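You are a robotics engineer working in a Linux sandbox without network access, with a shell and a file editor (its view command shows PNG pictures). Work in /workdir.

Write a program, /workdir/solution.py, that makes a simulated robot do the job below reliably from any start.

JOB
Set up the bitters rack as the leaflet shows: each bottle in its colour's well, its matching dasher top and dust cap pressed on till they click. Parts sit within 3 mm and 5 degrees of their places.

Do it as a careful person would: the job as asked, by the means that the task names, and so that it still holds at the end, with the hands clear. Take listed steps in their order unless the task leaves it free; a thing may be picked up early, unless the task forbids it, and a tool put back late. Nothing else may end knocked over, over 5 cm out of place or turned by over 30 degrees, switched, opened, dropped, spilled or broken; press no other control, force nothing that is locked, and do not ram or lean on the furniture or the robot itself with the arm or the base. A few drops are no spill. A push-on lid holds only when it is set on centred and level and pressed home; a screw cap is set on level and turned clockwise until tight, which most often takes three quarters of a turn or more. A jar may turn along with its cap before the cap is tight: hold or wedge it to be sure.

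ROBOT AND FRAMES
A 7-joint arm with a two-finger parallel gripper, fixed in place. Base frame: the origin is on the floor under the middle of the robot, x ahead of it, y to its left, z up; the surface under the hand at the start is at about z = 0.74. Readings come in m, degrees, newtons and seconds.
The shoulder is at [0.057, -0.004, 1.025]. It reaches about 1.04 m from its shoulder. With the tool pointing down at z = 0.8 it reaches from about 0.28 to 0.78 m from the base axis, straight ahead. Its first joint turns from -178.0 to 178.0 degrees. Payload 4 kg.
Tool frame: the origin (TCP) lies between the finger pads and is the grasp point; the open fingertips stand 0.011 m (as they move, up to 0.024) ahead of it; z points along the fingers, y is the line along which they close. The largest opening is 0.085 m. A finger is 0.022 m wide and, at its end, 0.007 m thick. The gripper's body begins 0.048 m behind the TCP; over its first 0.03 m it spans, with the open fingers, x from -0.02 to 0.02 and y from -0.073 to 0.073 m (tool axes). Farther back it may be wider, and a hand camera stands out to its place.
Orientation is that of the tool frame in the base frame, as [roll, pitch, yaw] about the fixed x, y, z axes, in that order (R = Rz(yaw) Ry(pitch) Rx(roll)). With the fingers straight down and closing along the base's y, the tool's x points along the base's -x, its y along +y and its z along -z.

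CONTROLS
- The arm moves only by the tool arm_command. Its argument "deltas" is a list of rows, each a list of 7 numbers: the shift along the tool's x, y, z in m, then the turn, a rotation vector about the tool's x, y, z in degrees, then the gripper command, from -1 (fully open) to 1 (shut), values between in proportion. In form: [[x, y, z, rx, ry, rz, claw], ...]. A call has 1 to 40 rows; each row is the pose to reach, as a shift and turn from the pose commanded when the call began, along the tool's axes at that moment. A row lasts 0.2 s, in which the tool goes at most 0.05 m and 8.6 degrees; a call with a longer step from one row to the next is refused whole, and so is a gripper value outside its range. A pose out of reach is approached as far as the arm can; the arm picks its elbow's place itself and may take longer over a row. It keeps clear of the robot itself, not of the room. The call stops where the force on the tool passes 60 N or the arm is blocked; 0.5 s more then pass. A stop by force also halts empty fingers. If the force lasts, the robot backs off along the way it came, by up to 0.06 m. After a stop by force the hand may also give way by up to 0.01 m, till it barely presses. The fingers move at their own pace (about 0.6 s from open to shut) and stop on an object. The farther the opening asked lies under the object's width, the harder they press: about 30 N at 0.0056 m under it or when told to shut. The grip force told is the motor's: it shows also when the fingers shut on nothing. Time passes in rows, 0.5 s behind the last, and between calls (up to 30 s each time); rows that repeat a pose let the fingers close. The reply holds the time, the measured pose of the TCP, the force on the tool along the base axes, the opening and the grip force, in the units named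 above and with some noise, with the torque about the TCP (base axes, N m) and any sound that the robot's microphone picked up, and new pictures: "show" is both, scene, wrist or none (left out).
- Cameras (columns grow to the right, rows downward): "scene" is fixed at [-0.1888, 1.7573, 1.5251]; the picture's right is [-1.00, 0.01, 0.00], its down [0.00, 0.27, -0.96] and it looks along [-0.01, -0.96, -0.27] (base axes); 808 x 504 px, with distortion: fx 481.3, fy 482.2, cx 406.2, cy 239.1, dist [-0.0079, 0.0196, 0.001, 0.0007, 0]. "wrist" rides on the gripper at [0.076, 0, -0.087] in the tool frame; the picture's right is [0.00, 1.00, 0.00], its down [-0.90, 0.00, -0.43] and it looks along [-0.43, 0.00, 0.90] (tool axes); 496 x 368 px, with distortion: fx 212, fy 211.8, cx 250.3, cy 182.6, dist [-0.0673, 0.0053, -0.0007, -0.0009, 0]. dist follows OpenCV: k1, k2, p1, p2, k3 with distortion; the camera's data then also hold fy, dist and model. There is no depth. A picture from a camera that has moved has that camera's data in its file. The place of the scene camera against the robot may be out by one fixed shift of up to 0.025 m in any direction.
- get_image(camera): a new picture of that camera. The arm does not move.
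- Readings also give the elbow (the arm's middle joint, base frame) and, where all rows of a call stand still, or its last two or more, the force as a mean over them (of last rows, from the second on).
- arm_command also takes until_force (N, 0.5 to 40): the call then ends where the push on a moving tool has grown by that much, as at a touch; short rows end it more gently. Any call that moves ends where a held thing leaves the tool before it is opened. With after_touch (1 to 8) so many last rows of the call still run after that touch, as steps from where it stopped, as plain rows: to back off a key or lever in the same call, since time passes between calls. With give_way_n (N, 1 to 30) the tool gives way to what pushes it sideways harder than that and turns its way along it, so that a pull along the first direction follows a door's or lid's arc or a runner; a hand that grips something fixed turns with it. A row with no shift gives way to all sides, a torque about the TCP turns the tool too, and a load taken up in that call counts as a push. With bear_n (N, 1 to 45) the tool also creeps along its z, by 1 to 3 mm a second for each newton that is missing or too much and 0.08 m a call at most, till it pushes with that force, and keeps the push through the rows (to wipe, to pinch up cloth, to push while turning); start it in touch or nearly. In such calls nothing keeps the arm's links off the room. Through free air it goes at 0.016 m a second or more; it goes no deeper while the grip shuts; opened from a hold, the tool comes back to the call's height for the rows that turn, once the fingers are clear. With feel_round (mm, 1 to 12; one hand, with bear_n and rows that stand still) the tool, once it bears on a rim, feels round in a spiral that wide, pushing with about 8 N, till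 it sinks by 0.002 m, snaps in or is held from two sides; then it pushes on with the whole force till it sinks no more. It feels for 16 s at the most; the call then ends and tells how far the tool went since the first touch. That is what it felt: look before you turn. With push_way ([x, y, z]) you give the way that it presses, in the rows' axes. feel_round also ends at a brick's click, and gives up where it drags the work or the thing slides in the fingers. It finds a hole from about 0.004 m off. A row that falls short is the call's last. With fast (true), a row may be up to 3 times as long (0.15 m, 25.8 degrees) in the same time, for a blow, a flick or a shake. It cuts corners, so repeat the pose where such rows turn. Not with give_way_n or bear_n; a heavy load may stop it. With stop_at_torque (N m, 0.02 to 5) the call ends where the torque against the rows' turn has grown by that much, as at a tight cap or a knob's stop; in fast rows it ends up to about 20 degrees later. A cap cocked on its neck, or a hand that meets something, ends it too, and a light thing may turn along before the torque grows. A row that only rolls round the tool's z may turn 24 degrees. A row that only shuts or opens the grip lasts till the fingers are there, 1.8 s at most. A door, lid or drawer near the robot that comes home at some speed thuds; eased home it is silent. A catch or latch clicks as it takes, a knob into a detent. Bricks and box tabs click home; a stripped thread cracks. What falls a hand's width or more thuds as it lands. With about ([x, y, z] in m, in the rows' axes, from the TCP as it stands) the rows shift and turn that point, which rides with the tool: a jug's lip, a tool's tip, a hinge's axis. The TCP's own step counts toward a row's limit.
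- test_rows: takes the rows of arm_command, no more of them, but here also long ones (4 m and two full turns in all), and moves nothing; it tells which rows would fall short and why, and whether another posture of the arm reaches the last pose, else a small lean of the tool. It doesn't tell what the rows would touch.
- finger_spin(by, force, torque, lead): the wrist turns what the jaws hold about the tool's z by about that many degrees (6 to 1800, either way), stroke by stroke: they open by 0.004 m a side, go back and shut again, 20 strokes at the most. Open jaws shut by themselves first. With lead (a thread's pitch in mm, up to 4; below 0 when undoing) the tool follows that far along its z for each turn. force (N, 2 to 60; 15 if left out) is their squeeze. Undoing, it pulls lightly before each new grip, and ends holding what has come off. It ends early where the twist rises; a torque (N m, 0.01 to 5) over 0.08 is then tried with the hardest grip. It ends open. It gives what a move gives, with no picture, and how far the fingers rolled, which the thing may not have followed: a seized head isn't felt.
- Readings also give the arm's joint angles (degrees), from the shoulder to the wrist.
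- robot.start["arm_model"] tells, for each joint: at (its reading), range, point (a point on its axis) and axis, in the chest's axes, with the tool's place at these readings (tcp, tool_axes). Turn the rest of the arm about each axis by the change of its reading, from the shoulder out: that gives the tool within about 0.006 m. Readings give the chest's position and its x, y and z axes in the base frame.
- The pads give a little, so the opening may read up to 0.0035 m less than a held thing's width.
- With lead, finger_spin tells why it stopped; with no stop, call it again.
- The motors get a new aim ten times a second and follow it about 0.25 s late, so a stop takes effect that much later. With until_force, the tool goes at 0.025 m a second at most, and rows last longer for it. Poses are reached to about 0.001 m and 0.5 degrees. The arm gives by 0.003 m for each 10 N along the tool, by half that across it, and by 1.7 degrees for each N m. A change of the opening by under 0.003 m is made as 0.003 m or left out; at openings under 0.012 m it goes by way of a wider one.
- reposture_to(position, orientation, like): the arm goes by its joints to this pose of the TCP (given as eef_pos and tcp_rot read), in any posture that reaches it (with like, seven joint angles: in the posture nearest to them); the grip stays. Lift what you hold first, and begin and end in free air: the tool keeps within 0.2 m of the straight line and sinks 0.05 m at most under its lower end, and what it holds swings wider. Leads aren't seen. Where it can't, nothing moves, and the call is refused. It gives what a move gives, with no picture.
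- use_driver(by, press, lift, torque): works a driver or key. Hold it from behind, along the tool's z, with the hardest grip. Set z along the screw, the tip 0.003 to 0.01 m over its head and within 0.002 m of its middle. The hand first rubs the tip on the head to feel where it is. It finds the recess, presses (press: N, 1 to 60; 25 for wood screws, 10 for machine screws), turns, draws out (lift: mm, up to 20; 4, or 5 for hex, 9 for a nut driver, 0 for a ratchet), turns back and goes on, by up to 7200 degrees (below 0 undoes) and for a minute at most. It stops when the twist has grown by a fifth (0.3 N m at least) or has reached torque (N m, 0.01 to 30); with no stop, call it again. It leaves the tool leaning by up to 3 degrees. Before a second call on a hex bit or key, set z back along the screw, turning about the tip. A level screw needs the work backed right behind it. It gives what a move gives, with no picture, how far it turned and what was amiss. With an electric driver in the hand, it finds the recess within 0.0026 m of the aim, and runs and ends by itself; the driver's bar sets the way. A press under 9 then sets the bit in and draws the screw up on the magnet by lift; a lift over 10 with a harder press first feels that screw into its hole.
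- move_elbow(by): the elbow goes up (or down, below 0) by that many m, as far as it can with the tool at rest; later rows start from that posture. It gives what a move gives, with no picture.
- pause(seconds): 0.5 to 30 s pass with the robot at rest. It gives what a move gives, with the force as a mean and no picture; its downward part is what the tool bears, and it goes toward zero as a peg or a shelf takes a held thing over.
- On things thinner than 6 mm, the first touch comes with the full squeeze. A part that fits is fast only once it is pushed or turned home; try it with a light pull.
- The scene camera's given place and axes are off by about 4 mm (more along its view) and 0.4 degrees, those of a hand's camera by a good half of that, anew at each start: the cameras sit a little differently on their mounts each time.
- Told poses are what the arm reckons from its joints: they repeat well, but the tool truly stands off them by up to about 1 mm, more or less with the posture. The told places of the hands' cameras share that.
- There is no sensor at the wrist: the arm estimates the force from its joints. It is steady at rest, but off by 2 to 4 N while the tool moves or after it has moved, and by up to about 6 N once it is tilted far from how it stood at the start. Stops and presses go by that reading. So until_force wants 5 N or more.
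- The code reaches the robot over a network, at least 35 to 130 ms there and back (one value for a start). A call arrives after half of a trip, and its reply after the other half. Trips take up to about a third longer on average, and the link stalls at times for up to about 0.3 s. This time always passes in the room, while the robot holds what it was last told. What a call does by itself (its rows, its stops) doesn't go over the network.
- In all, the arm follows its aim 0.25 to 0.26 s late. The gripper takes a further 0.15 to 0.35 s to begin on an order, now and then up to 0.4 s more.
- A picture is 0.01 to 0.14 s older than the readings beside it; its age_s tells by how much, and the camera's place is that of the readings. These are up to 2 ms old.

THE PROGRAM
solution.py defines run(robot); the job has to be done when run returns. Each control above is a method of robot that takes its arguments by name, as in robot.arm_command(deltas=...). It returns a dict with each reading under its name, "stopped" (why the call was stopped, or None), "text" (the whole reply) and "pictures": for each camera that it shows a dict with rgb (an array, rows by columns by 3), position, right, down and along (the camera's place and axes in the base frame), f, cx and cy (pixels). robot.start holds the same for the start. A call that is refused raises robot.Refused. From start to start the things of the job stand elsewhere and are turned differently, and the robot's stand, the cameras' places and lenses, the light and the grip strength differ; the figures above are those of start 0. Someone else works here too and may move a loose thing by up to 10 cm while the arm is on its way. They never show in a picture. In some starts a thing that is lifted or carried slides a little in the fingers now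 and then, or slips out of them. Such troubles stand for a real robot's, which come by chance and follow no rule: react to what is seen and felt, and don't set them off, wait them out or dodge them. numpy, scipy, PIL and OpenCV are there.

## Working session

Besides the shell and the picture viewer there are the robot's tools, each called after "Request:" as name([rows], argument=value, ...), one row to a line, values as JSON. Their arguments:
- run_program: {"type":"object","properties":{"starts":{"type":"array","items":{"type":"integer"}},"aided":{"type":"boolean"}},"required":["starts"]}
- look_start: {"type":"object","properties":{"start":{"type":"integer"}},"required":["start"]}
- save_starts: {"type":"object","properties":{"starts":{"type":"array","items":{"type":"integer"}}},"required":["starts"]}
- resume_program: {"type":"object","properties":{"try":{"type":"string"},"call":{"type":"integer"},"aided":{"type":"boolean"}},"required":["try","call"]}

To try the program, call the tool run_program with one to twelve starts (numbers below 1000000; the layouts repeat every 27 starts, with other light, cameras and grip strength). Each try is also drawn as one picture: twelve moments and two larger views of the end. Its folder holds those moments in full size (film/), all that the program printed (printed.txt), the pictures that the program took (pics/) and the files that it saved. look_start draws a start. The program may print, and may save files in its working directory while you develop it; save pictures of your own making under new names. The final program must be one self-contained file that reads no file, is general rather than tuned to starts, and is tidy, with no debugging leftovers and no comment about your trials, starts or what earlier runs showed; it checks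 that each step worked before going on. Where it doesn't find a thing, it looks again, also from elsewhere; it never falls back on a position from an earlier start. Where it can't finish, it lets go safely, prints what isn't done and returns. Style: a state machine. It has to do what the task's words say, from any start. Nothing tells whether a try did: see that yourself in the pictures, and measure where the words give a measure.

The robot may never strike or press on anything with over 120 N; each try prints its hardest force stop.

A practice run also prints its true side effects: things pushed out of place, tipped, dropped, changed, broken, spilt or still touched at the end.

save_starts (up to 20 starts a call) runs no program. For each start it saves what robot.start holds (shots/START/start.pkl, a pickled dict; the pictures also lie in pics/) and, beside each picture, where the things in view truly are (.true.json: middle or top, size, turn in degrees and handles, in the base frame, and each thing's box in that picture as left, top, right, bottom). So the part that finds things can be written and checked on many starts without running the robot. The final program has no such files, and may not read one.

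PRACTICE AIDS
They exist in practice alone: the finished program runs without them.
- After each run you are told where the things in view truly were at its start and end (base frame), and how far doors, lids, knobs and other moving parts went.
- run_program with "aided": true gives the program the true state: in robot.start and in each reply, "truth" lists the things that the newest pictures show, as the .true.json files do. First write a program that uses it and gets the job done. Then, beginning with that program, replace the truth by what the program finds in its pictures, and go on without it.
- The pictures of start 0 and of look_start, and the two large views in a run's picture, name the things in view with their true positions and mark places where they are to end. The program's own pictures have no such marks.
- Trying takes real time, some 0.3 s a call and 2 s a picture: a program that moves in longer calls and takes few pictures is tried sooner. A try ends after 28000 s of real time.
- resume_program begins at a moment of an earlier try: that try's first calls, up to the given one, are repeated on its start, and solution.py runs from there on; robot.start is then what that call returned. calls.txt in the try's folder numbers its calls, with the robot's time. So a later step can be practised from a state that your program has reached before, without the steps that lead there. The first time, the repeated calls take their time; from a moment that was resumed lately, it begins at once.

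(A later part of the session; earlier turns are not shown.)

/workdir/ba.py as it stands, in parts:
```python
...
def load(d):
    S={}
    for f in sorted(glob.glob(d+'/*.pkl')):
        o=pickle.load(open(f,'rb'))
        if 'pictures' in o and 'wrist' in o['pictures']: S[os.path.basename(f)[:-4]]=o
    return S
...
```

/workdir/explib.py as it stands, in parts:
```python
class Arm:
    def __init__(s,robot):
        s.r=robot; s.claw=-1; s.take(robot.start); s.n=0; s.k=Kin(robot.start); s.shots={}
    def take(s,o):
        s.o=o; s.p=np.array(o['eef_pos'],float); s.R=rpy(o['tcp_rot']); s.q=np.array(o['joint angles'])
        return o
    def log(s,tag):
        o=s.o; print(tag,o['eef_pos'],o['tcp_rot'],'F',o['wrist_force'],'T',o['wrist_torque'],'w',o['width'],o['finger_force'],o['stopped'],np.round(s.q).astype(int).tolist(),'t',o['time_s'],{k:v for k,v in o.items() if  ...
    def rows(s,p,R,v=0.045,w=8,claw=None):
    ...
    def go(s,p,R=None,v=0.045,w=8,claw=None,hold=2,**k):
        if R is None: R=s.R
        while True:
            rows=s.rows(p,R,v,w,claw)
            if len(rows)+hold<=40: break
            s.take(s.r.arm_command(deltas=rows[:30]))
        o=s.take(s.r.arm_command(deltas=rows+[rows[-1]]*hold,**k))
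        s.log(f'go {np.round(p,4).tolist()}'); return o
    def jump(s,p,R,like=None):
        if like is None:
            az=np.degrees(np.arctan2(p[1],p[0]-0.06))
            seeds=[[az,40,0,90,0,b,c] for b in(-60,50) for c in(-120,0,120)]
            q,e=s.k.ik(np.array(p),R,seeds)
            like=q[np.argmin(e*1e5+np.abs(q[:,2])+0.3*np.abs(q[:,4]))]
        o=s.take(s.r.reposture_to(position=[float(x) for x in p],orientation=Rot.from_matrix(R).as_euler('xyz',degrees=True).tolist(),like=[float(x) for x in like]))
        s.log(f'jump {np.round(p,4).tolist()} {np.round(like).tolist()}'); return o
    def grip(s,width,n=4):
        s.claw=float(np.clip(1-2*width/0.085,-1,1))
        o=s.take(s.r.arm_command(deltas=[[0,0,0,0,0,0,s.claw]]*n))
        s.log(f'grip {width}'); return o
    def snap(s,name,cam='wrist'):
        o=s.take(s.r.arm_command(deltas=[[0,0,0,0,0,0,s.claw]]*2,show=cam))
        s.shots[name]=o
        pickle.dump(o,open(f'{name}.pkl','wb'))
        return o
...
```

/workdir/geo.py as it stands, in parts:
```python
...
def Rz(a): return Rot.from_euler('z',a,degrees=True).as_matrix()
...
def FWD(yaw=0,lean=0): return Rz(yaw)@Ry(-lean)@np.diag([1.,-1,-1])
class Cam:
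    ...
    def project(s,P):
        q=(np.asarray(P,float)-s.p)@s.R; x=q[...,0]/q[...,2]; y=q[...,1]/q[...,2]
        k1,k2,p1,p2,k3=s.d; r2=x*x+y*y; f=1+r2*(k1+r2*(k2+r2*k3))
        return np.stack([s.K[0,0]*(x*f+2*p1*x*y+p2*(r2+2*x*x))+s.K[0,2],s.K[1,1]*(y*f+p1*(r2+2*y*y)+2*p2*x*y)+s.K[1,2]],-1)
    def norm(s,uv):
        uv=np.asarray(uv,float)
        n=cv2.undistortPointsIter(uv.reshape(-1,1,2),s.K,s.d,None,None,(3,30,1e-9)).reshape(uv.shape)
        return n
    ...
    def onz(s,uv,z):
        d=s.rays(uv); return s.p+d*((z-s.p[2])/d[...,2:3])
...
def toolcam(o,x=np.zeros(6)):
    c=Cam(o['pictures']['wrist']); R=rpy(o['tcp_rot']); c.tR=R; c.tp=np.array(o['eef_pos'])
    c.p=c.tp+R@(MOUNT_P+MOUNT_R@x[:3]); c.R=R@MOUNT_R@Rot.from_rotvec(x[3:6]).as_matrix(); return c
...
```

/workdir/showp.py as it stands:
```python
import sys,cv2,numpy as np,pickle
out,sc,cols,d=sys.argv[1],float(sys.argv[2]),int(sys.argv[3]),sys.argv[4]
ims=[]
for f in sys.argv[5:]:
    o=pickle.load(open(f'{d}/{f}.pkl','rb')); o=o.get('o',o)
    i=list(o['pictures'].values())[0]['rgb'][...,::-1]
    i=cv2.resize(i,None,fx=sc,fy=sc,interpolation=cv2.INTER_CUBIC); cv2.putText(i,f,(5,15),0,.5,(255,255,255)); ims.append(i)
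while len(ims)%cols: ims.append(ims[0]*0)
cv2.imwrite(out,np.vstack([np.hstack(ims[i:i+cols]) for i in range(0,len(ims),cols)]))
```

View /workdir/tmp/a.png

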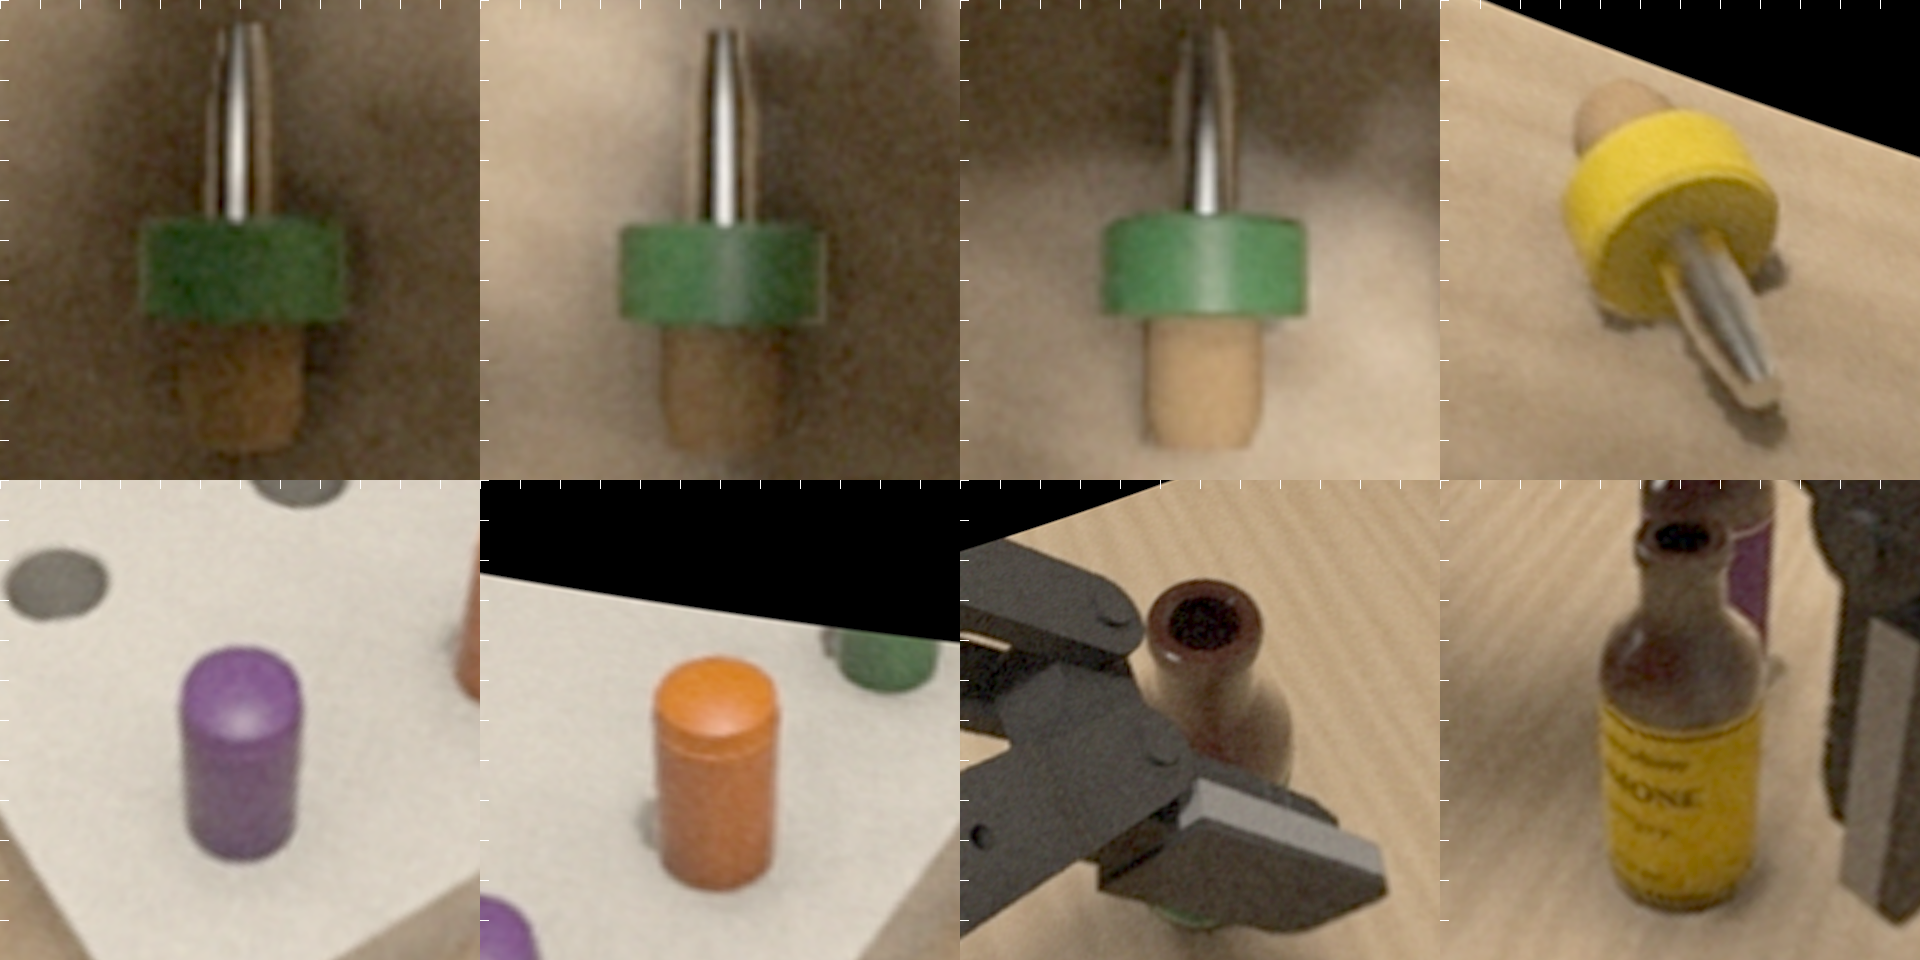

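```bash
cd /workdir; cat > fit0.py <<'E'
from ba import *
from scipy.optimize import minimize
from scipy.ndimage import map_coordinates,gaussian_filter
def prep(c,s=0.8):
    L=np.log(c.rgb.astype(float)+12)
    c.gx=gaussian_filter(L,(s,s,0),order=(0,1,0)); c.gy=gaussian_filter(L,(s,s,0),order=(1,0,0))
def fingermask(C):
    g=np.array([c.rgb.mean(2) for c in C]); m=(np.percentile(g,85,axis=0)>75).astype(np.uint8); m[:200]=1; return cv2.erode(m,np.ones((7,7)))
def score(c,P,T,mask):
    u=c.project(P); t=c.project(P+T*1e-4)-u; t/=np.linalg.norm(t,axis=-1,keepdims=True)+1e-12
    co=[u[:,1],u[:,0]]
    g=np.array([map_coordinates(c.gx[...,k],co,order=1)*t[:,1]-map_coordinates(c.gy[...,k],co,order=1)*t[:,0] for k in range(3)])
    q=(P-c.p)@c.R
    return np.tanh(np.linalg.norm(g,axis=0)/0.4)*map_coordinates(mask,co,order=0)*(np.hypot(q[:,0],q[:,1])<1.7*q[:,2])
def seg(a,b,n):
    a,b=np.array(a,float),np.array(b,float); return a+np.linspace(.03,.97,n)[:,None]*(b-a),np.tile(b-a,(n,1))/np.linalg.norm(b-a)
def circ(c,r,n=40):
    t=np.linspace(0,2*np.pi,n,endpoint=False); return np.array(c)+r*np.c_[np.cos(t),np.sin(t),0*t],np.c_[-np.sin(t),np.cos(t),0*t]
def cem(f,x,sd,it=30,n=60):
    x=np.array(x,float); cov=np.diag(np.array(sd,float)**2); rng=np.random.default_rng(0)
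    for _ in range(it):
        X=rng.multivariate_normal(x,cov,n); s=np.array([f(v) for v in X]); E=X[np.argsort(-s)[:n//5]]
        cov=0.6*cov+0.4*((E-x).T@(E-x))/len(E); x=E.mean(0)
    return x,f(x)
if __name__=='__main__':
    S=load('runs/005_start7'); x=np.load('runs/005_start7/cal.npy'); C={n:toolcam(o,x) for n,o in S.items()}
    mask=fingermask(C.values())
    for c in C.values(): prep(c)
    def rack(v):
        x,y,yaw,z,L,W,pitch,r=v; R=Rz(yaw); E=[seg([-W/2,-L/2,0],[-W/2,L/2,0],40),seg([W/2,-L/2,0],[W/2,L/2,0],40),seg([-W/2,-L/2,0],[W/2,-L/2,0],15),seg([-W/2,L/2,0],[W/2,L/2,0],15)]+[circ([0,k*pitch,0],r) for k in(-1.5,-.5,.5,1.5)]
        return np.vstack([e[0] for e in E])@R.T+[x,y,z],np.vstack([e[1] for e in E])@R.T
    V=[C[n] for n in('r0','r1','r2','c0','c2','b0','b2')]
    c=C['r0']; 
    for z in (0.78,0.785,0.79): print(c.onz([[122,177],[373,176],[374,240],[123,242],[155,208],[340,208]],z)[:,:2].round(4).tolist(),C['c2'].onz([[212,227],[277,307]],z)[:,:2].round(4).tolist())
    v,s=cem(lambda v:sum(score(c,*rack(v),mask).sum() for c in V),[0.643,-0.139,0,0.785,0.30,0.08,0.074,0.025],[.003,.003,.5,.002,.004,.003,.001,.001],50); print(v,s)
    def block(v):
        x,y,yaw,z,L,W,pitch,r,o=v; R=Rz(yaw); E=[seg([-W/2,-L/2,0],[-W/2,L/2,0],40),seg([W/2,-L/2,0],[W/2,L/2,0],40),seg([-W/2,-L/2,0],[W/2,-L/2,0],15),seg([-W/2,L/2,0],[W/2,L/2,0],15)]+[circ([o,k*pitch,0],r,20) for k in(-1.5,-.5,.5,1.5)]
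        return np.vstack([e[0] for e in E])@R.T+[x,y,z],np.vstack([e[1] for e in E])@R.T
    V2=[C[n] for n in('k0','k1','c0','c2','t3','t4')]
    w,s=cem(lambda v:sum(score(c,*block(v),mask).sum() for c in V2),[0.599,-0.492,-11,0.762,0.2,0.11,0.048,0.008,0.025],[.002,.002,.5,.001,.001,.001,.001,.001,.002],50); print(w,s)
    ims=[]
    for n in('r1','r2','k1','c2'):
        c=C[n]; im=cv2.resize(c.rgb[...,::-1],None,fx=1.5,fy=1.5,interpolation=cv2.INTER_CUBIC)
        for u in c.project(np.vstack([rack(v)[0],block(w)[0]])):
            if abs(u).max()<1000: cv2.circle(im,tuple(np.int32((u+.5)*1.5*16-8)),12,(0,255,0),-1,shift=4)
        ims.append(im)
    cv2.imwrite('tmp/a.png',np.vstack([np.hstack(ims[:2]),np.hstack(ims[2:])]))
E
python3 fit0.py
```

```text
[[0.6695, 0.0106], [0.6682, -0.2912], [0.5903, -0.293], [0.5909, 0.0112], [0.6322, -0.0296], [0.6302, -0.2499]] [[0.6279, -0.2533], [0.6296, -0.0328]]
[[0.6693, 0.0076], [0.6681, -0.2882], [0.5917, -0.2899], [0.5924, 0.0081], [0.6328, -0.0318], [0.6309, -0.2478]] [[0.625, -0.2561], [0.6267, -0.0398]]
[[0.6692, 0.0045], [0.6679, -0.2852], [0.5932, -0.2869], [0.5938, 0.005], [0.6334, -0.0341], [0.6315, -0.2456]] [[0.6221, -0.2588], [0.6238, -0.0469]]
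[ 0.6302 -0.1401 -0.0334  0.7782  0.305   0.0802  0.0738  0.0242] 1169.3670079717274
[  0.6016  -0.4917 -10.744    0.7611   0.2002   0.1104   0.048    0.0084   0.0246] 641.4707755185841
```

View /workdir/tmp/a.png

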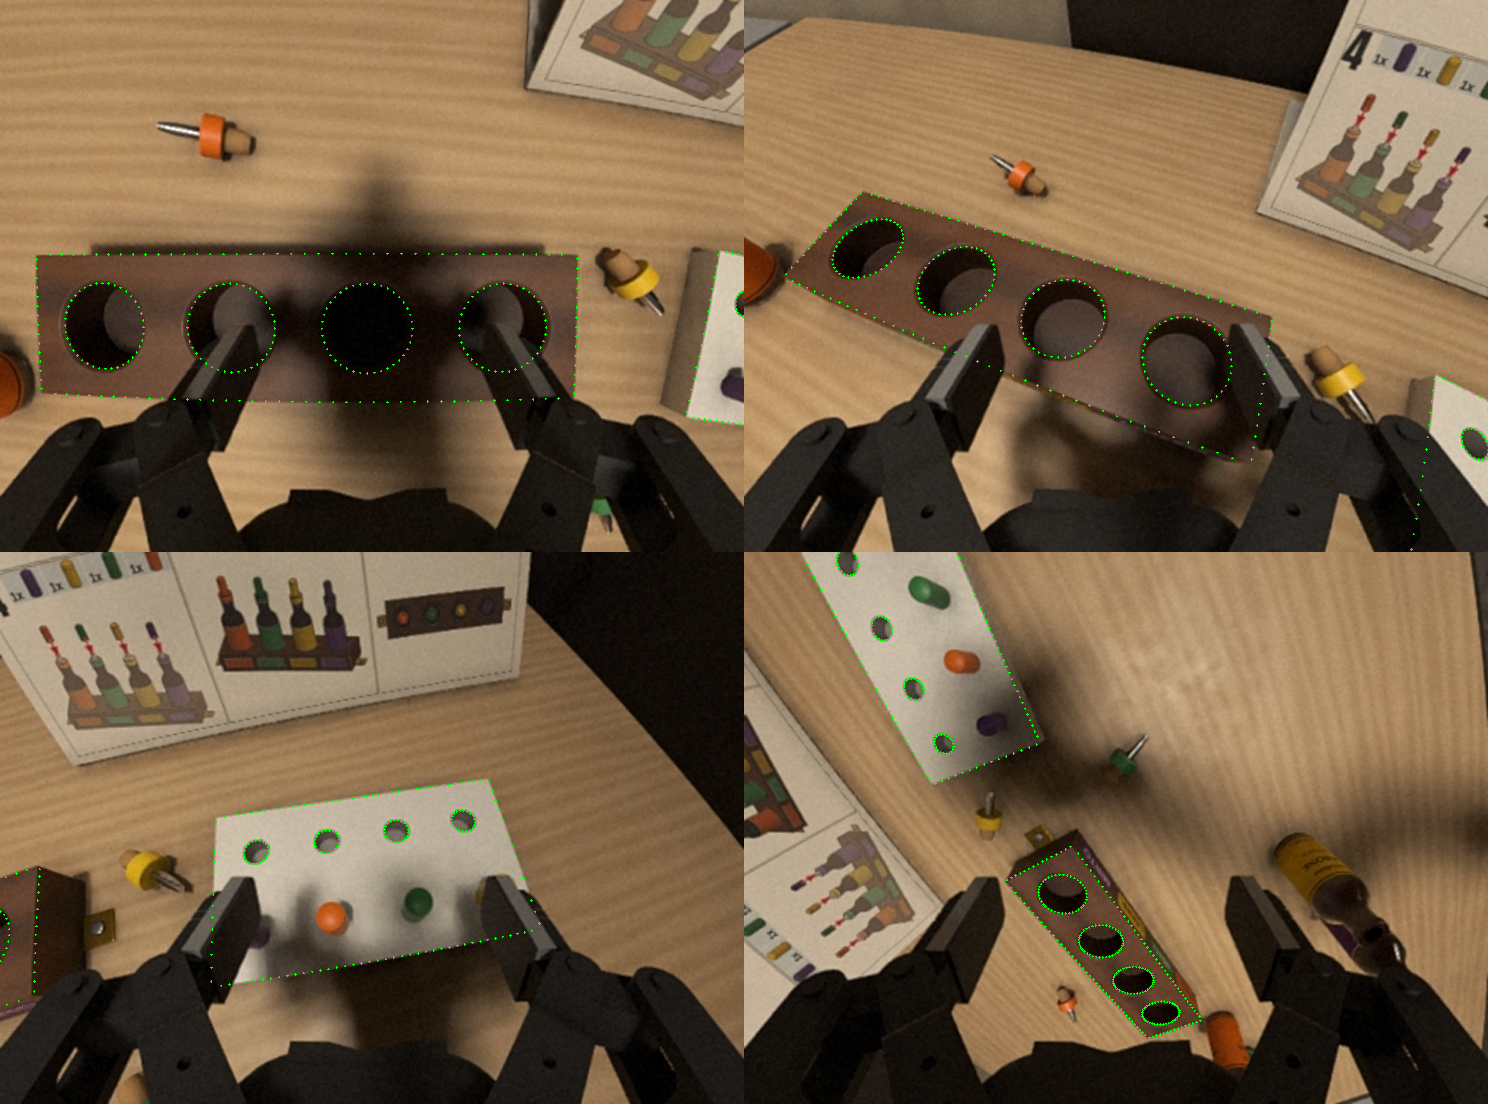

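```bash
cd /workdir; cat > e3.py <<'E'
def run(robot):
    a=Arm(robot)
    B=np.array([0.583,0.195,0]); W=np.array([0.6302,-0.1032,0]); Z=np.array([0,0,1.])
    a.jump(B+Z*0.93,FWD(0,0)); a.grip(0.06)
    a.go(B+Z*0.90); a.snap('b0')
    a.go(B+Z*0.866); a.grip(0.0,5); a.snap('b1')
    a.go(B+Z*0.93); a.snap('b2')
    a.go(B+Z*1.02); a.go(W+Z*1.02); a.go(W+Z*0.915); a.snap('b3')
    a.go(W+Z*0.915)
    o=a.go(W+Z*0.86,v=0.005,hold=0,until_force=8); print(o['text'])
    a.snap('b4'); a.grip(0.06); a.go(W+Z*0.92); o=a.snap('b5'); print([t for t in o['truth'] if 'bott' in t['name']])
    ax=-np.array([np.cos(np.radians(20)),np.sin(np.radians(20)),0]); Cc=np.array([0.509,-0.333,0.753])-0.004*ax
    R=FWD(200,-20); print(R)
    a.go(W+Z*1.0)
    G=Cc+0.004*ax-R[:,2]*0.013+Z*0.003
    a.jump(G+Z*0.12,R); a.grip(0.05); a.go(G+Z*0.03); a.snap('t0'); a.go(G); a.grip(0,5); a.snap('t1'); a.go(G+Z*0.1); a.snap('t2')
    a.go(G+Z*0.22)
    a.jump(W+Z*0.98+[-0.02,0,0],FWD(0,70)); a.snap('t3')
    a.go(W+Z*0.915+[-0.012,0,0]); a.snap('t4')
E
cat geo.py explib.py e3.py > solution.py
```

```text
(no output)
```

Request:
run_program(starts=[7], aided=true)

```text
start 7: the program ran to its end; ended at 69 s after 34 calls; force stops 0; side effects: bitters green dasher is still touched; picture: runs/006_start7/film.png
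truly, at the start (base frame, m): bitters bottle middle [0.581, 0.084, 0.804], turned -101.0 degrees; bitters bottle middle [0.583, 0.195, 0.804], turned -167.0 degrees; bitters bottle middle [0.401, -0.152, 0.804], turned -18.0 degrees; bitters bottle middle [0.379, -0.057, 0.804], turned 163.0 degrees; dasher top middle [0.745, -0.077, 0.756], turned -95.0 degrees; dust cap middle [0.576, -0.463, 0.777], turned -101.0 degrees; dasher top middle [0.509, -0.333, 0.753], turned 20.0 degrees; dust cap middle [0.567, -0.51, 0.777], turned -101.0 degrees; dasher top middle [0.652, -0.351, 0.753], turned 44.0 degrees; dust cap middle [0.558, -0.557, 0.777], turned -101.0 degrees; dasher top middle [0.346, -0.539, 0.753], turned -171.0 degrees; dust cap middle [0.585, -0.415, 0.777], turned -101.0 degrees
truly, at the end (base frame, m): bitters bottle middle [0.581, 0.084, 0.804], turned -101.0 degrees; bitters bottle middle [0.631, -0.103, 0.814], turned -167.0 degrees; bitters bottle middle [0.401, -0.152, 0.804], turned -18.0 degrees; bitters bottle middle [0.379, -0.057, 0.804], turned 163.0 degrees; dasher top middle [0.745, -0.077, 0.756], turned -95.0 degrees; dasher top middle [0.633, -0.102, 0.911], turned -179.0 degrees; dasher top middle [0.652, -0.351, 0.753], turned 44.0 degrees; dasher top middle [0.346, -0.539, 0.753], turned -171.0 degrees; dust cap middle [0.585, -0.415, 0.777], turned -101.0 degrees; drying block middle [0.601, -0.492, 0.756], turned -101.0 degrees
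4, 2.6] T [-0.05, -0.09, -0.08] w 0.0604 0.1 None [-7, 40, 7, 58, -4, 83, 13] t 37.3 {'mean force': [-0.89, -0.38, 3.28], "joints allow a turn about the tool's z of": [210.0, -180.0]}
jump [0.5048, -0.3345, 0.8882] [-55.0, 37.0, -12.0, 89.0, -15.0, 47.0, -105.0] [0.5047, -0.3343, 0.888] [179.9, 20.2, -160.2] F [1.7, -0.5, 2.6] T [0.13, 0.32, -0.13] w 0.0604 0.1 None [-53, 37, -10, 89, -17, 47, -103] t 44.0 
grip 0.05 [0.5048, -0.3342, 0.8882] [179.9, 20.2, -160.2] F [1.7, -0.3, 2.6] T [0.12, 0.34, -0.12] w 0.0503 0.1 None [-53, 37, -10, 89, -17, 47, -103] t 45.8 {'mean force': [1.72, -0.41, 2.64], "joints allow a turn about the tool's z of": [90.0, -340.0]}
go [0.5048, -0.3345, 0.7982] [0.5046, -0.3347, 0.7981] [179.9, 20.2, -160.2] F [-0.3, 0.7, 2.0] T [-0.12, 0.23, -0.21] w 0.0503 0.1 None [-54, 46, -10, 93, -20, 36, -98] t 47.2 {'mean force': [-0.09, 0.34, 1.45], "joints allow a turn about the tool's z of": [110.0, -340.0]}
go [0.5048, -0.3345, 0.7682] [0.5044, -0.3345, 0.7676] [179.9, 20.2, -160.2] F [0.1, -0.2, 3.3] T [-0.04, 0.23, -0.11] w 0.0503 0.0 None [-54, 49, -11, 94, -20, 32, -97] t 49.4 {'mean force': [0.46, -0.19, 2.86], "joints allow a turn about the tool's z of": [110.0, -340.0]}
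grip 0 [0.5044, -0.3345, 0.7676] [179.9, 20.2, -160.2] F [0.2, -0.1, 3.6] T [-0.03, 0.25, -0.12] w 0.026 19.6 None [-54, 49, -11, 94, -20, 32, -97] t 51.3 {'mean force': [0.14, -0.11, 3.48], "joints allow a turn about the tool's z of": [110.0, -340.0]}
go [0.5048, -0.3345, 0.8682] [0.5057, -0.3345, 0.8691] [179.9, 20.2, -160.2] F [0.7, 0.1, 2.0] T [0.01, 0.31, -0.32] w 0.026 19.8 None [-53, 39, -10, 90, -18, 45, -102] t 53.9 {'mean force': [0.61, 0.28, 2.72], "joints allow a turn about the tool's z of": [100.0, -340.0]}
go [0.5048, -0.3345, 0.9882] [0.5043, -0.3344, 0.9881] [179.9, 20.2, -160.2] F [2.0, -0.7, 2.6] T [0.0, 0.46, -0.24] w 0.026 19.7 None [-52, 30, -7, 80, -17, 62, -107] t 56.5 {'mean force': [1.65, -0.41, 3.39], "joints allow a turn about the tool's z of": [80.0, -340.0]}
jump [0.6102, -0.1032, 0.98] [-21.0, 29.0, 1.0, 137.0, 25.0, -58.0, -6.0] [0.6103, -0.1032, 0.9798] [179.8, -69.9, 0.1] F [0.3, 3.0, 2.4] T [-0.13, 0.25, -0.72] w 0.026 20.2 None [-21, 29, 1, 137, 24, -58, -6] t 65.7 
go [0.6182, -0.1032, 0.915] [0.6182, -0.1025, 0.9152] [179.7, -69.9, 0.1] F [1.2, 2.5, 3.2] T [-0.26, 0.65, -0.45] w 0.026 20.3 None [-20, 42, 1, 137, 21, -70, -1] t 68.1 {'mean force': [1.34, 2.48, 2.92], "joints allow a turn about the tool's z of": [310.0, -310.0]}
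```

```bash
cd /workdir; sed -i 's/if k not in(/if k not in("joints allow a turn about the tool\x27s z of",/' explib.py; sed 's/T \[[^]]*\]//; s/, "joints.*//' runs/006_start7/printed.txt | head -30 | cut -c1-330; python3 showp.py tmp/a.png 1 4 runs/006_start7 b0 b1 b2 b3 b4 b5 t0 t1 t2 t3 t4
```

```text
jump [0.583, 0.195, 0.93] [24.0, 39.0, 6.0, 72.0, -4.0, 69.0, -17.0] [0.5828, 0.1953, 0.9297] [-179.8, 0.2, 0.3] F [0.0, -1.4, 0.8]  w 0.0852 0.2 None [23, 39, 6, 72, -4, 69, -17] t 9.5 
grip 0.06 [0.5833, 0.1952, 0.9298] [-179.8, 0.2, -0.2] F [-0.6, -0.7, 0.8]  w 0.0604 0.1 None [23, 39, 6, 72, -4, 69, -17] t 11.5 {'mean force': [-0.59, -0.64, 0.8]
go [0.583, 0.195, 0.9] [0.5827, 0.1943, 0.9005] [-179.8, 0.2, -0.2] F [-0.3, 0.5, 1.3]  w 0.0604 0.0 None [23, 41, 6, 75, -4, 65, -17] t 12.7 {'mean force': [-0.01, 0.61, 0.73]
go [0.583, 0.195, 0.866] [0.5827, 0.1949, 0.8652] [180.0, 0.1, -0.2] F [0.0, -1.5, 3.2]  w 0.0604 0.0 None [24, 43, 6, 77, -4, 60, -17] t 14.8 {'mean force': [0.25, -1.37, 2.49]
grip 0.0 [0.5828, 0.1948, 0.8654] [180.0, 0.1, -0.2] F [0.2, -2.1, 3.3]  w 0.0236 20.0 None [23, 43, 6, 77, -4, 60, -17] t 17.2 {'mean force': [0.06, -1.74, 3.38]
go [0.583, 0.195, 0.93] [0.5829, 0.1953, 0.93] [180.0, 0.1, -0.2] F [1.5, 1.1, -0.2]  w 0.0236 19.9 None [24, 39, 6, 72, -4, 69, -18] t 19.6 {'mean force': [1.35, 0.7, 0.36]
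go [0.583, 0.195, 1.02] [0.5827, 0.1951, 1.0198] [180.0, 0.1, -0.2] F [0.8, -1.1, -1.3]  w 0.0236 19.9 None [23, 36, 6, 61, -4, 84, -18] t 22.2 {'mean force': [0.66, -1.0, -0.47]
go [0.6302, -0.1032, 1.02] [0.632, -0.103, 1.0205] [180.0, 0.1, -0.2] F [0.5, -0.1, 0.6]  w 0.0236 19.7 None [-7, 39, 8, 54, -5, 87, 13] t 24.5 {'mean force': [0.52, -0.79, 0.49]
go [0.6302, -0.1032, 0.915] [0.6295, -0.1034, 0.9147] [180.0, 0.1, -0.2] F [0.0, -0.4, -0.9]  w 0.0236 19.6 None [-7, 42, 7, 68, -5, 70, 14] t 26.2 {'mean force': [0.37, -0.39, -1.3]
go [0.6302, -0.1032, 0.915] [0.6306, -0.1027, 0.9148] [180.0, 0.1, -0.2] F [0.5, -0.2, -0.9]  w 0.0236 19.8 None [-7, 43, 7, 68, -5, 70, 13] t 28.3 {'mean force': [0.37, -0.15, -1.09]
go [0.6302, -0.1032, 0.86] [0.6309, -0.1032, 0.8752] [180.0, 0.1, -0.2] F [0.0, -0.7, 0.0]  w 0.0236 19.3 stopped in row 11: the force on the tool changed by as much as was asked; the commanded pose now lies on the row's line, as far along as the tool got [-7, 45, 6, 71, -5, 64, 14] t 31.0 {"joints allow a turn about the tool's 
time_s: 31.0
eef_pos: [0.6309, -0.1032, 0.8752]
tcp_rot: [180.0, 0.1, -0.2]
wrist_force: [0.0, -0.7, 0.0]
wrist_torque: [0.14, 0.16, 0.12]
width: 0.0236
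finger_force: 19.3
joint angles: [-7.0, 45.0, 6.5, 71.0, -5.1, 64.4, 13.7]
elbow: [0.3551, -0.0421, 1.3221]
joints allow a turn about the tool's z of: [220.0, -200.0]
chest position: [0.0001, -0.0, 1.0248]
chest axes: [[1.0, 0.0, 0.0], [0.0, 1.0, 0.0], [0.0, 0.0, 1.0]]
stopped in row 11: the force on the tool changed by as much as was asked; the commanded pose now lies on the row's line, as far along as the tool got
grip 0.06 [0.6301, -0.1033, 0.8753] [180.0, 0.1, -0.2] F [-0.5, -0.4, 2.0]  w 0.0604 0.0 None [-7, 45, 6, 71, -5, 64, 14] t 33.8 {'mean force': [-0.37, -0.54, 1.49]
go [0.6302, -0.1032, 0.92] [0.6303, -0.1032, 0.9204] [180.0, 0.0, -0.2] F [0.8, 0.5, 2.4]  w 0.0604 0.1 None [-7, 42, 7, 68, -5, 70, 13] t 35.0 {'mean force': [0.33, 0.78, 3.24]
[{'name': 'bitters bottle', 'centre': [0.581, 0.084, 0.804], 'size': [0.047, 0.047, 0.128], 'yaw': -101.0, 'tilt': 0, 'foot_top_z': [0.74, 0.868]}, {'name': 'bitters bottle', 'centre': [0.631, -0.103, 0.814], 'size': [0.047, 0.047, 0.128], 'yaw': -167.0, 'tilt': 0, 'foot_top_z': [0.75, 0.878]}, {'name': 'bitters bottle', 'centre
[[-0.88302222 -0.34202014  0.3213938 ]
 [-0.3213938   0.93969262  0.11697778]
 [-0.34202014  0.         -0.93969262]]
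```

View /workdir/tmp/a.png

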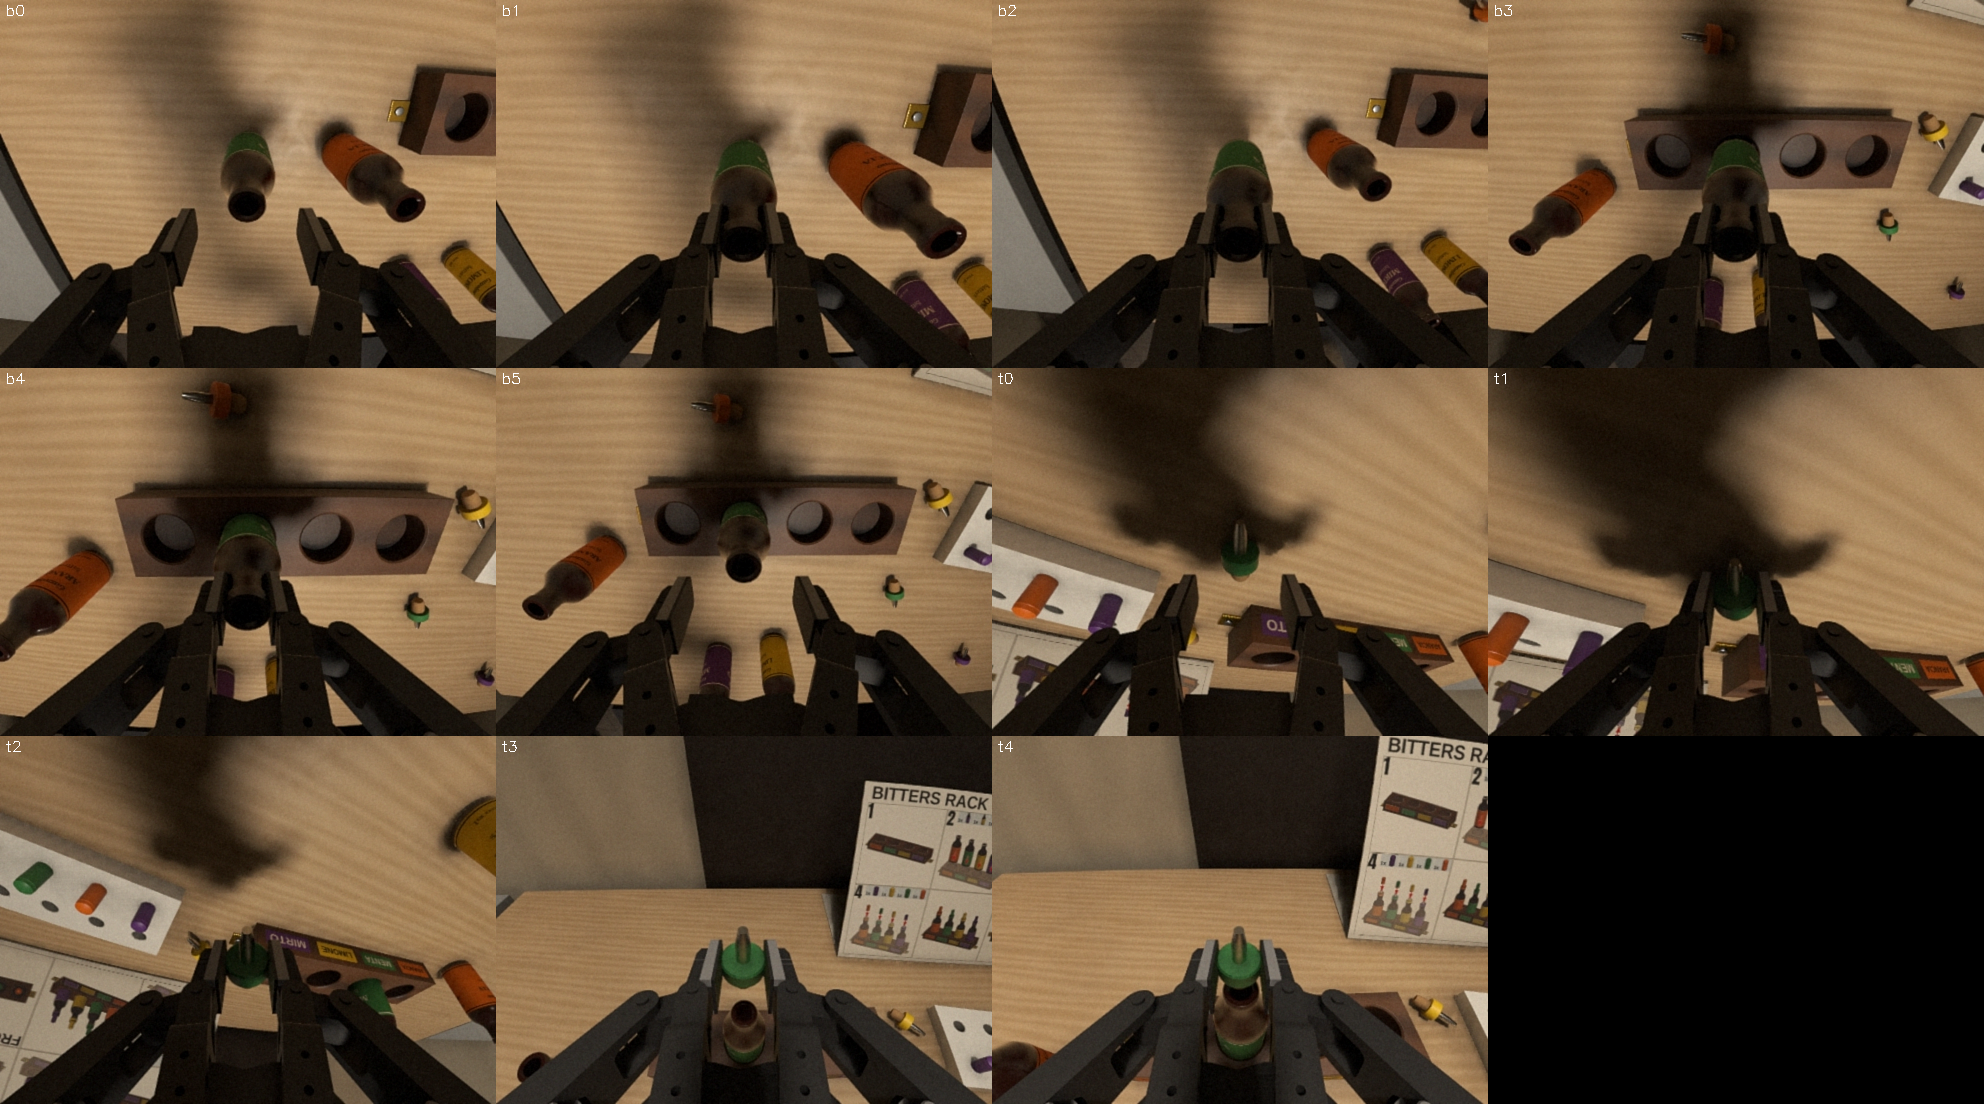

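```bash
cd /workdir; sed -i 's/s.k=Kin(robot.start)/s.k=Kin(robot.start) if "arm_model" in robot.start else None/' explib.py; cat > e4.py <<'E'
def step(a,d,n=2,**k):
    d=a.R.T@np.array(d,float)
    o=a.take(a.r.arm_command(deltas=[[*map(float,d),0,0,0,a.claw]]*n,**k))
    print(o['eef_pos'],o['tcp_rot'],o.get('mean force'),o['wrist_torque'],o['width'],o['stopped'],[l for l in o['text'].split('\n') if 'ound' in l or 'lick' in l],[(t['centre'],t['tilt']) for t in o.get('truth',[]) if t['centre'][2]>0.81])
def run(robot):
    print(robot.start.keys())
    a=Arm(robot); a.claw=1
    step(a,[-0.002,-0.0005,-0.004])
    for i in range(13): step(a,[0,0,-0.002],3)
    step(a,[0,0,0],show='wrist')
    a.grip(0.045); a.snap('u0'); a.go(a.p+[0,0,0.06]); o=a.snap('u1'); print([(t['centre'],t['tilt']) for t in o.get('truth',[]) if t['centre'][2]>0.81])
E
cat geo.py explib.py e4.py > solution.py
```

```text
(no output)
```

Request:
resume_program(try="runs/006_start7", call=34, aided=true)

```text
start 7: the program ran to its end; ended at 93 s after 19 calls; force stops 0; side effects: none; picture: runs/007_start7/film.png
truly, at the start (base frame, m): bitters bottle middle [0.581, 0.084, 0.804], turned -101.0 degrees; bitters bottle middle [0.583, 0.195, 0.804], turned -167.0 degrees; bitters bottle middle [0.401, -0.152, 0.804], turned -18.0 degrees; bitters bottle middle [0.379, -0.057, 0.804], turned 163.0 degrees; dasher top middle [0.745, -0.077, 0.756], turned -95.0 degrees; dust cap middle [0.576, -0.463, 0.777], turned -101.0 degrees; dasher top middle [0.509, -0.333, 0.753], turned 20.0 degrees; dust cap middle [0.567, -0.51, 0.777], turned -101.0 degrees; dasher top middle [0.652, -0.351, 0.753], turned 44.0 degrees; dust cap middle [0.558, -0.557, 0.777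], turned -101.0 degrees; dasher top middle [0.346, -0.539, 0.753], turned -171.0 degrees; dust cap middle [0.585, -0.415, 0.777], turned -101.0 degrees
truly, at the end (base frame, m): bitters bottle middle [0.581, 0.084, 0.804], turned -101.0 degrees; bitters bottle middle [0.631, -0.103, 0.814], turned -167.0 degrees; bitters bottle middle [0.401, -0.152, 0.804], turned -18.0 degrees; bitters bottle middle [0.379, -0.057, 0.804], turned 163.0 degrees; dasher top middle [0.745, -0.077, 0.756], turned -95.0 degrees; dust cap middle [0.576, -0.463, 0.777], turned -101.0 degrees; dasher top middle [0.631, -0.104, 0.889], turned -179.0 degrees; dust cap middle [0.567, -0.51, 0.777], turned -101.0 degrees; dasher top middle [0.652, -0.351, 0.753], turned 44.0 degrees; dust cap middle [0.558, -0.557, 0.777], turned -101.0 degrees; dasher top middle [0.346, -0.539, 0.753], turned -171.0 degrees; dust cap middle [0.585, -0.415, 0.777], turned -101.0 degrees; drying block middle [0.601, -0.492, 0.756], turned -101.0 degrees
034, 0.9071] [179.7, -69.9, 0.1] [1.52, 2.98, 3.65] [-0.22, 0.61, -0.65] 0.026 None [] [([0.631, -0.103, 0.814], 0), ([0.631, -0.103, 0.902], 0)]
[0.6165, -0.1036, 0.9051] [179.7, -69.9, 0.1] [1.25, 2.74, 3.41] [-0.14, 0.5, -0.47] 0.026 None [] [([0.631, -0.103, 0.814], 0), ([0.631, -0.103, 0.9], 0)]
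[0.6162, -0.1037, 0.9031] [179.7, -69.9, 0.1] [1.03, 2.95, 3.2] [-0.21, 0.61, -0.59] 0.026 None [] [([0.631, -0.103, 0.814], 0), ([0.631, -0.103, 0.898], 0)]
[0.6164, -0.1036, 0.9011] [179.7, -69.9, 0.1] [1.14, 3.34, 2.52] [-0.11, 0.62, -0.54] 0.026 None [] [([0.631, -0.103, 0.814], 0), ([0.631, -0.103, 0.896], 0)]
[0.6161, -0.1035, 0.8991] [179.7, -69.9, 0.1] [0.98, 4.18, 2.37] [-0.26, 0.47, -0.68] 0.026 None [] [([0.631, -0.103, 0.814], 0), ([0.631, -0.103, 0.894], 0)]
[0.6164, -0.1037, 0.8967] [179.7, -69.9, 0.1] [1.29, 3.78, 2.49] [-0.31, 0.6, -0.71] 0.026 None [] [([0.631, -0.103, 0.814], 0), ([0.631, -0.103, 0.892], 0)]
[0.6162, -0.1036, 0.8947] [179.7, -69.9, 0.1] [0.77, 3.61, 2.67] [-0.24, 0.47, -0.58] 0.026 None [] [([0.631, -0.103, 0.814], 0), ([0.631, -0.103, 0.89], 0)]
[0.6163, -0.1036, 0.894] [179.6, -70.1, 0.2] [0.28, 3.71, 4.85] [-0.2, 0.32, -0.53] 0.026 None [] [([0.631, -0.103, 0.814], 0), ([0.631, -0.103, 0.889], 0)]
[0.6163, -0.1036, 0.8939] [179.6, -70.2, 0.2] [-0.39, 3.83, 7.92] [-0.2, 0.29, -0.54] 0.026 None [] [([0.631, -0.103, 0.814], 0), ([0.631, -0.103, 0.889], 0)]
[0.6165, -0.1037, 0.8938] [179.5, -70.4, 0.3] [-1.13, 3.9, 10.88] [-0.18, 0.3, -0.53] 0.026 None [] [([0.631, -0.103, 0.814], 0), ([0.631, -0.104, 0.889], 1)]
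[0.6167, -0.1037, 0.8938] [179.4, -70.7, 0.4] [-1.95, 4.16, 13.27] [-0.21, 0.3, -0.62] 0.026 None [] [([0.631, -0.103, 0.814], 0), ([0.631, -0.104, 0.889], 1)]
[0.617, -0.1038, 0.8935] [179.4, -70.9, 0.4] [-3.41, 4.37, 16.01] [-0.21, 0.31, -0.61] 0.026 None [] [([0.631, -0.103, 0.814], 0), ([0.632, -0.104, 0.889], 1)]
[0.6171, -0.1038, 0.8935] [179.4, -70.9, 0.4] [-3.16, 4.37, 16.14] [-0.2, 0.27, -0.62] 0.026 None [] [([0.631, -0.103, 0.814], 0), ([0.632, -0.104, 0.889], 1)]
grip 0.045 [0.6163, -0.1036, 0.8938] [179.4, -70.8, 0.4] F [0.6, 2.9, 2.1] T [-0.13, 0.5, -0.6] w 0.0456 0.1 None [-20, 48, 1, 137, 21, -76, 1] t 89.4 {'mean force': [0.67, 2.94, 2.17]}
go [0.6163, -0.1036, 0.9538] [0.6168, -0.1034, 0.9451] [179.7, -70.0, 0.2] F [1.3, 1.6, 1.7] T [-0.1, 0.37, -0.59] w 0.0456 0.0 None [-21, 36, 1, 137, 22, -64, -3] t 91.8 {'mean force': [1.32, 1.44, 1.95]}
[([0.631, -0.103, 0.814], 0), ([0.631, -0.104, 0.889], 0)]
```

```bash
cd /workdir; tail -2 runs/007_start7/calls.txt; head -1 runs/007_start7/printed.txt; cat > e5.py <<'E'
def step(a,d,n=2,**k):
    d=a.R.T@np.array(d,float)
    o=a.take(a.r.arm_command(deltas=[[*map(float,d),0,0,0,a.claw]]*n,**k))
    print(o['eef_pos'],o['tcp_rot'],o.get('mean force'),o['width'],o['stopped'],{k:v for k,v in o.items() if 'ound' in k or 'ear' in k},[(t['centre'],t['tilt']) for t in o.get('truth',[]) if t['centre'][2]>0.82])
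    return o
def run(robot):
    a=Arm(robot); a.claw=0; Z=np.array([0,0,1.]); W=np.array([0.6305,-0.1035,0])
    a.go(a.p+Z*0.05)
    a.jump(W+Z*0.98,FWD(0,0),[-7,40,7,58,-4,83,13]); a.grip(0.014); a.go(W+Z*0.95); a.snap('p0'); a.go(W+Z*0.92); step(a,W+Z*0.92-a.p,show='wrist')
    for i in range(9):
        o=step(a,[0,0,-0.002],3)
        if 'click' in o['text']: print(o['text']); break
    a.go(W+Z*0.96); a.snap('p1')
    a.go(W+Z*0.99); K=np.array([0.567,-0.510,0])
    a.go(K+Z*0.95,FWD(-11,0)); a.grip(0.04); a.go(K+Z*0.83); a.snap('k0'); a.go(K+Z*0.798); step(a,K+Z*0.798-a.p); a.grip(0,5); a.snap('k1'); a.go(K+Z*0.85,v=0.01); a.snap('k2')
    a.go(K+Z*0.99); a.go(W+Z*0.99,FWD(0,0)); a.go(W+Z*0.955); step(a,W+Z*0.955-a.p); a.snap('k3')
    for i in range(4): step(a,[0,0,-0.006],3)
    for i in range(9):
        o=step(a,[0,0,-0.002],3)
        if 'click' in o['text']: print(o['text']); break
    step(a,[0,0,0.004]);a.grip(0.04); a.go(W+Z*0.97); a.snap('k4'); step(a,[0,0,0])
E
cat geo.py explib.py e5.py > solution.py
```

```text
52 91.8 s arm_command
53 92.8 s arm_command
dict_keys(['stopped', 'text', 'time_s', 'eef_pos', 'tcp_rot', 'wrist_force', 'mean force', 'wrist_torque', 'width', 'finger_force', 'joint angles', 'elbow', "joints allow a turn about the tool's z of", 'chest position', 'chest axes', 'truth', 'pictures', 'arm_model'])
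```

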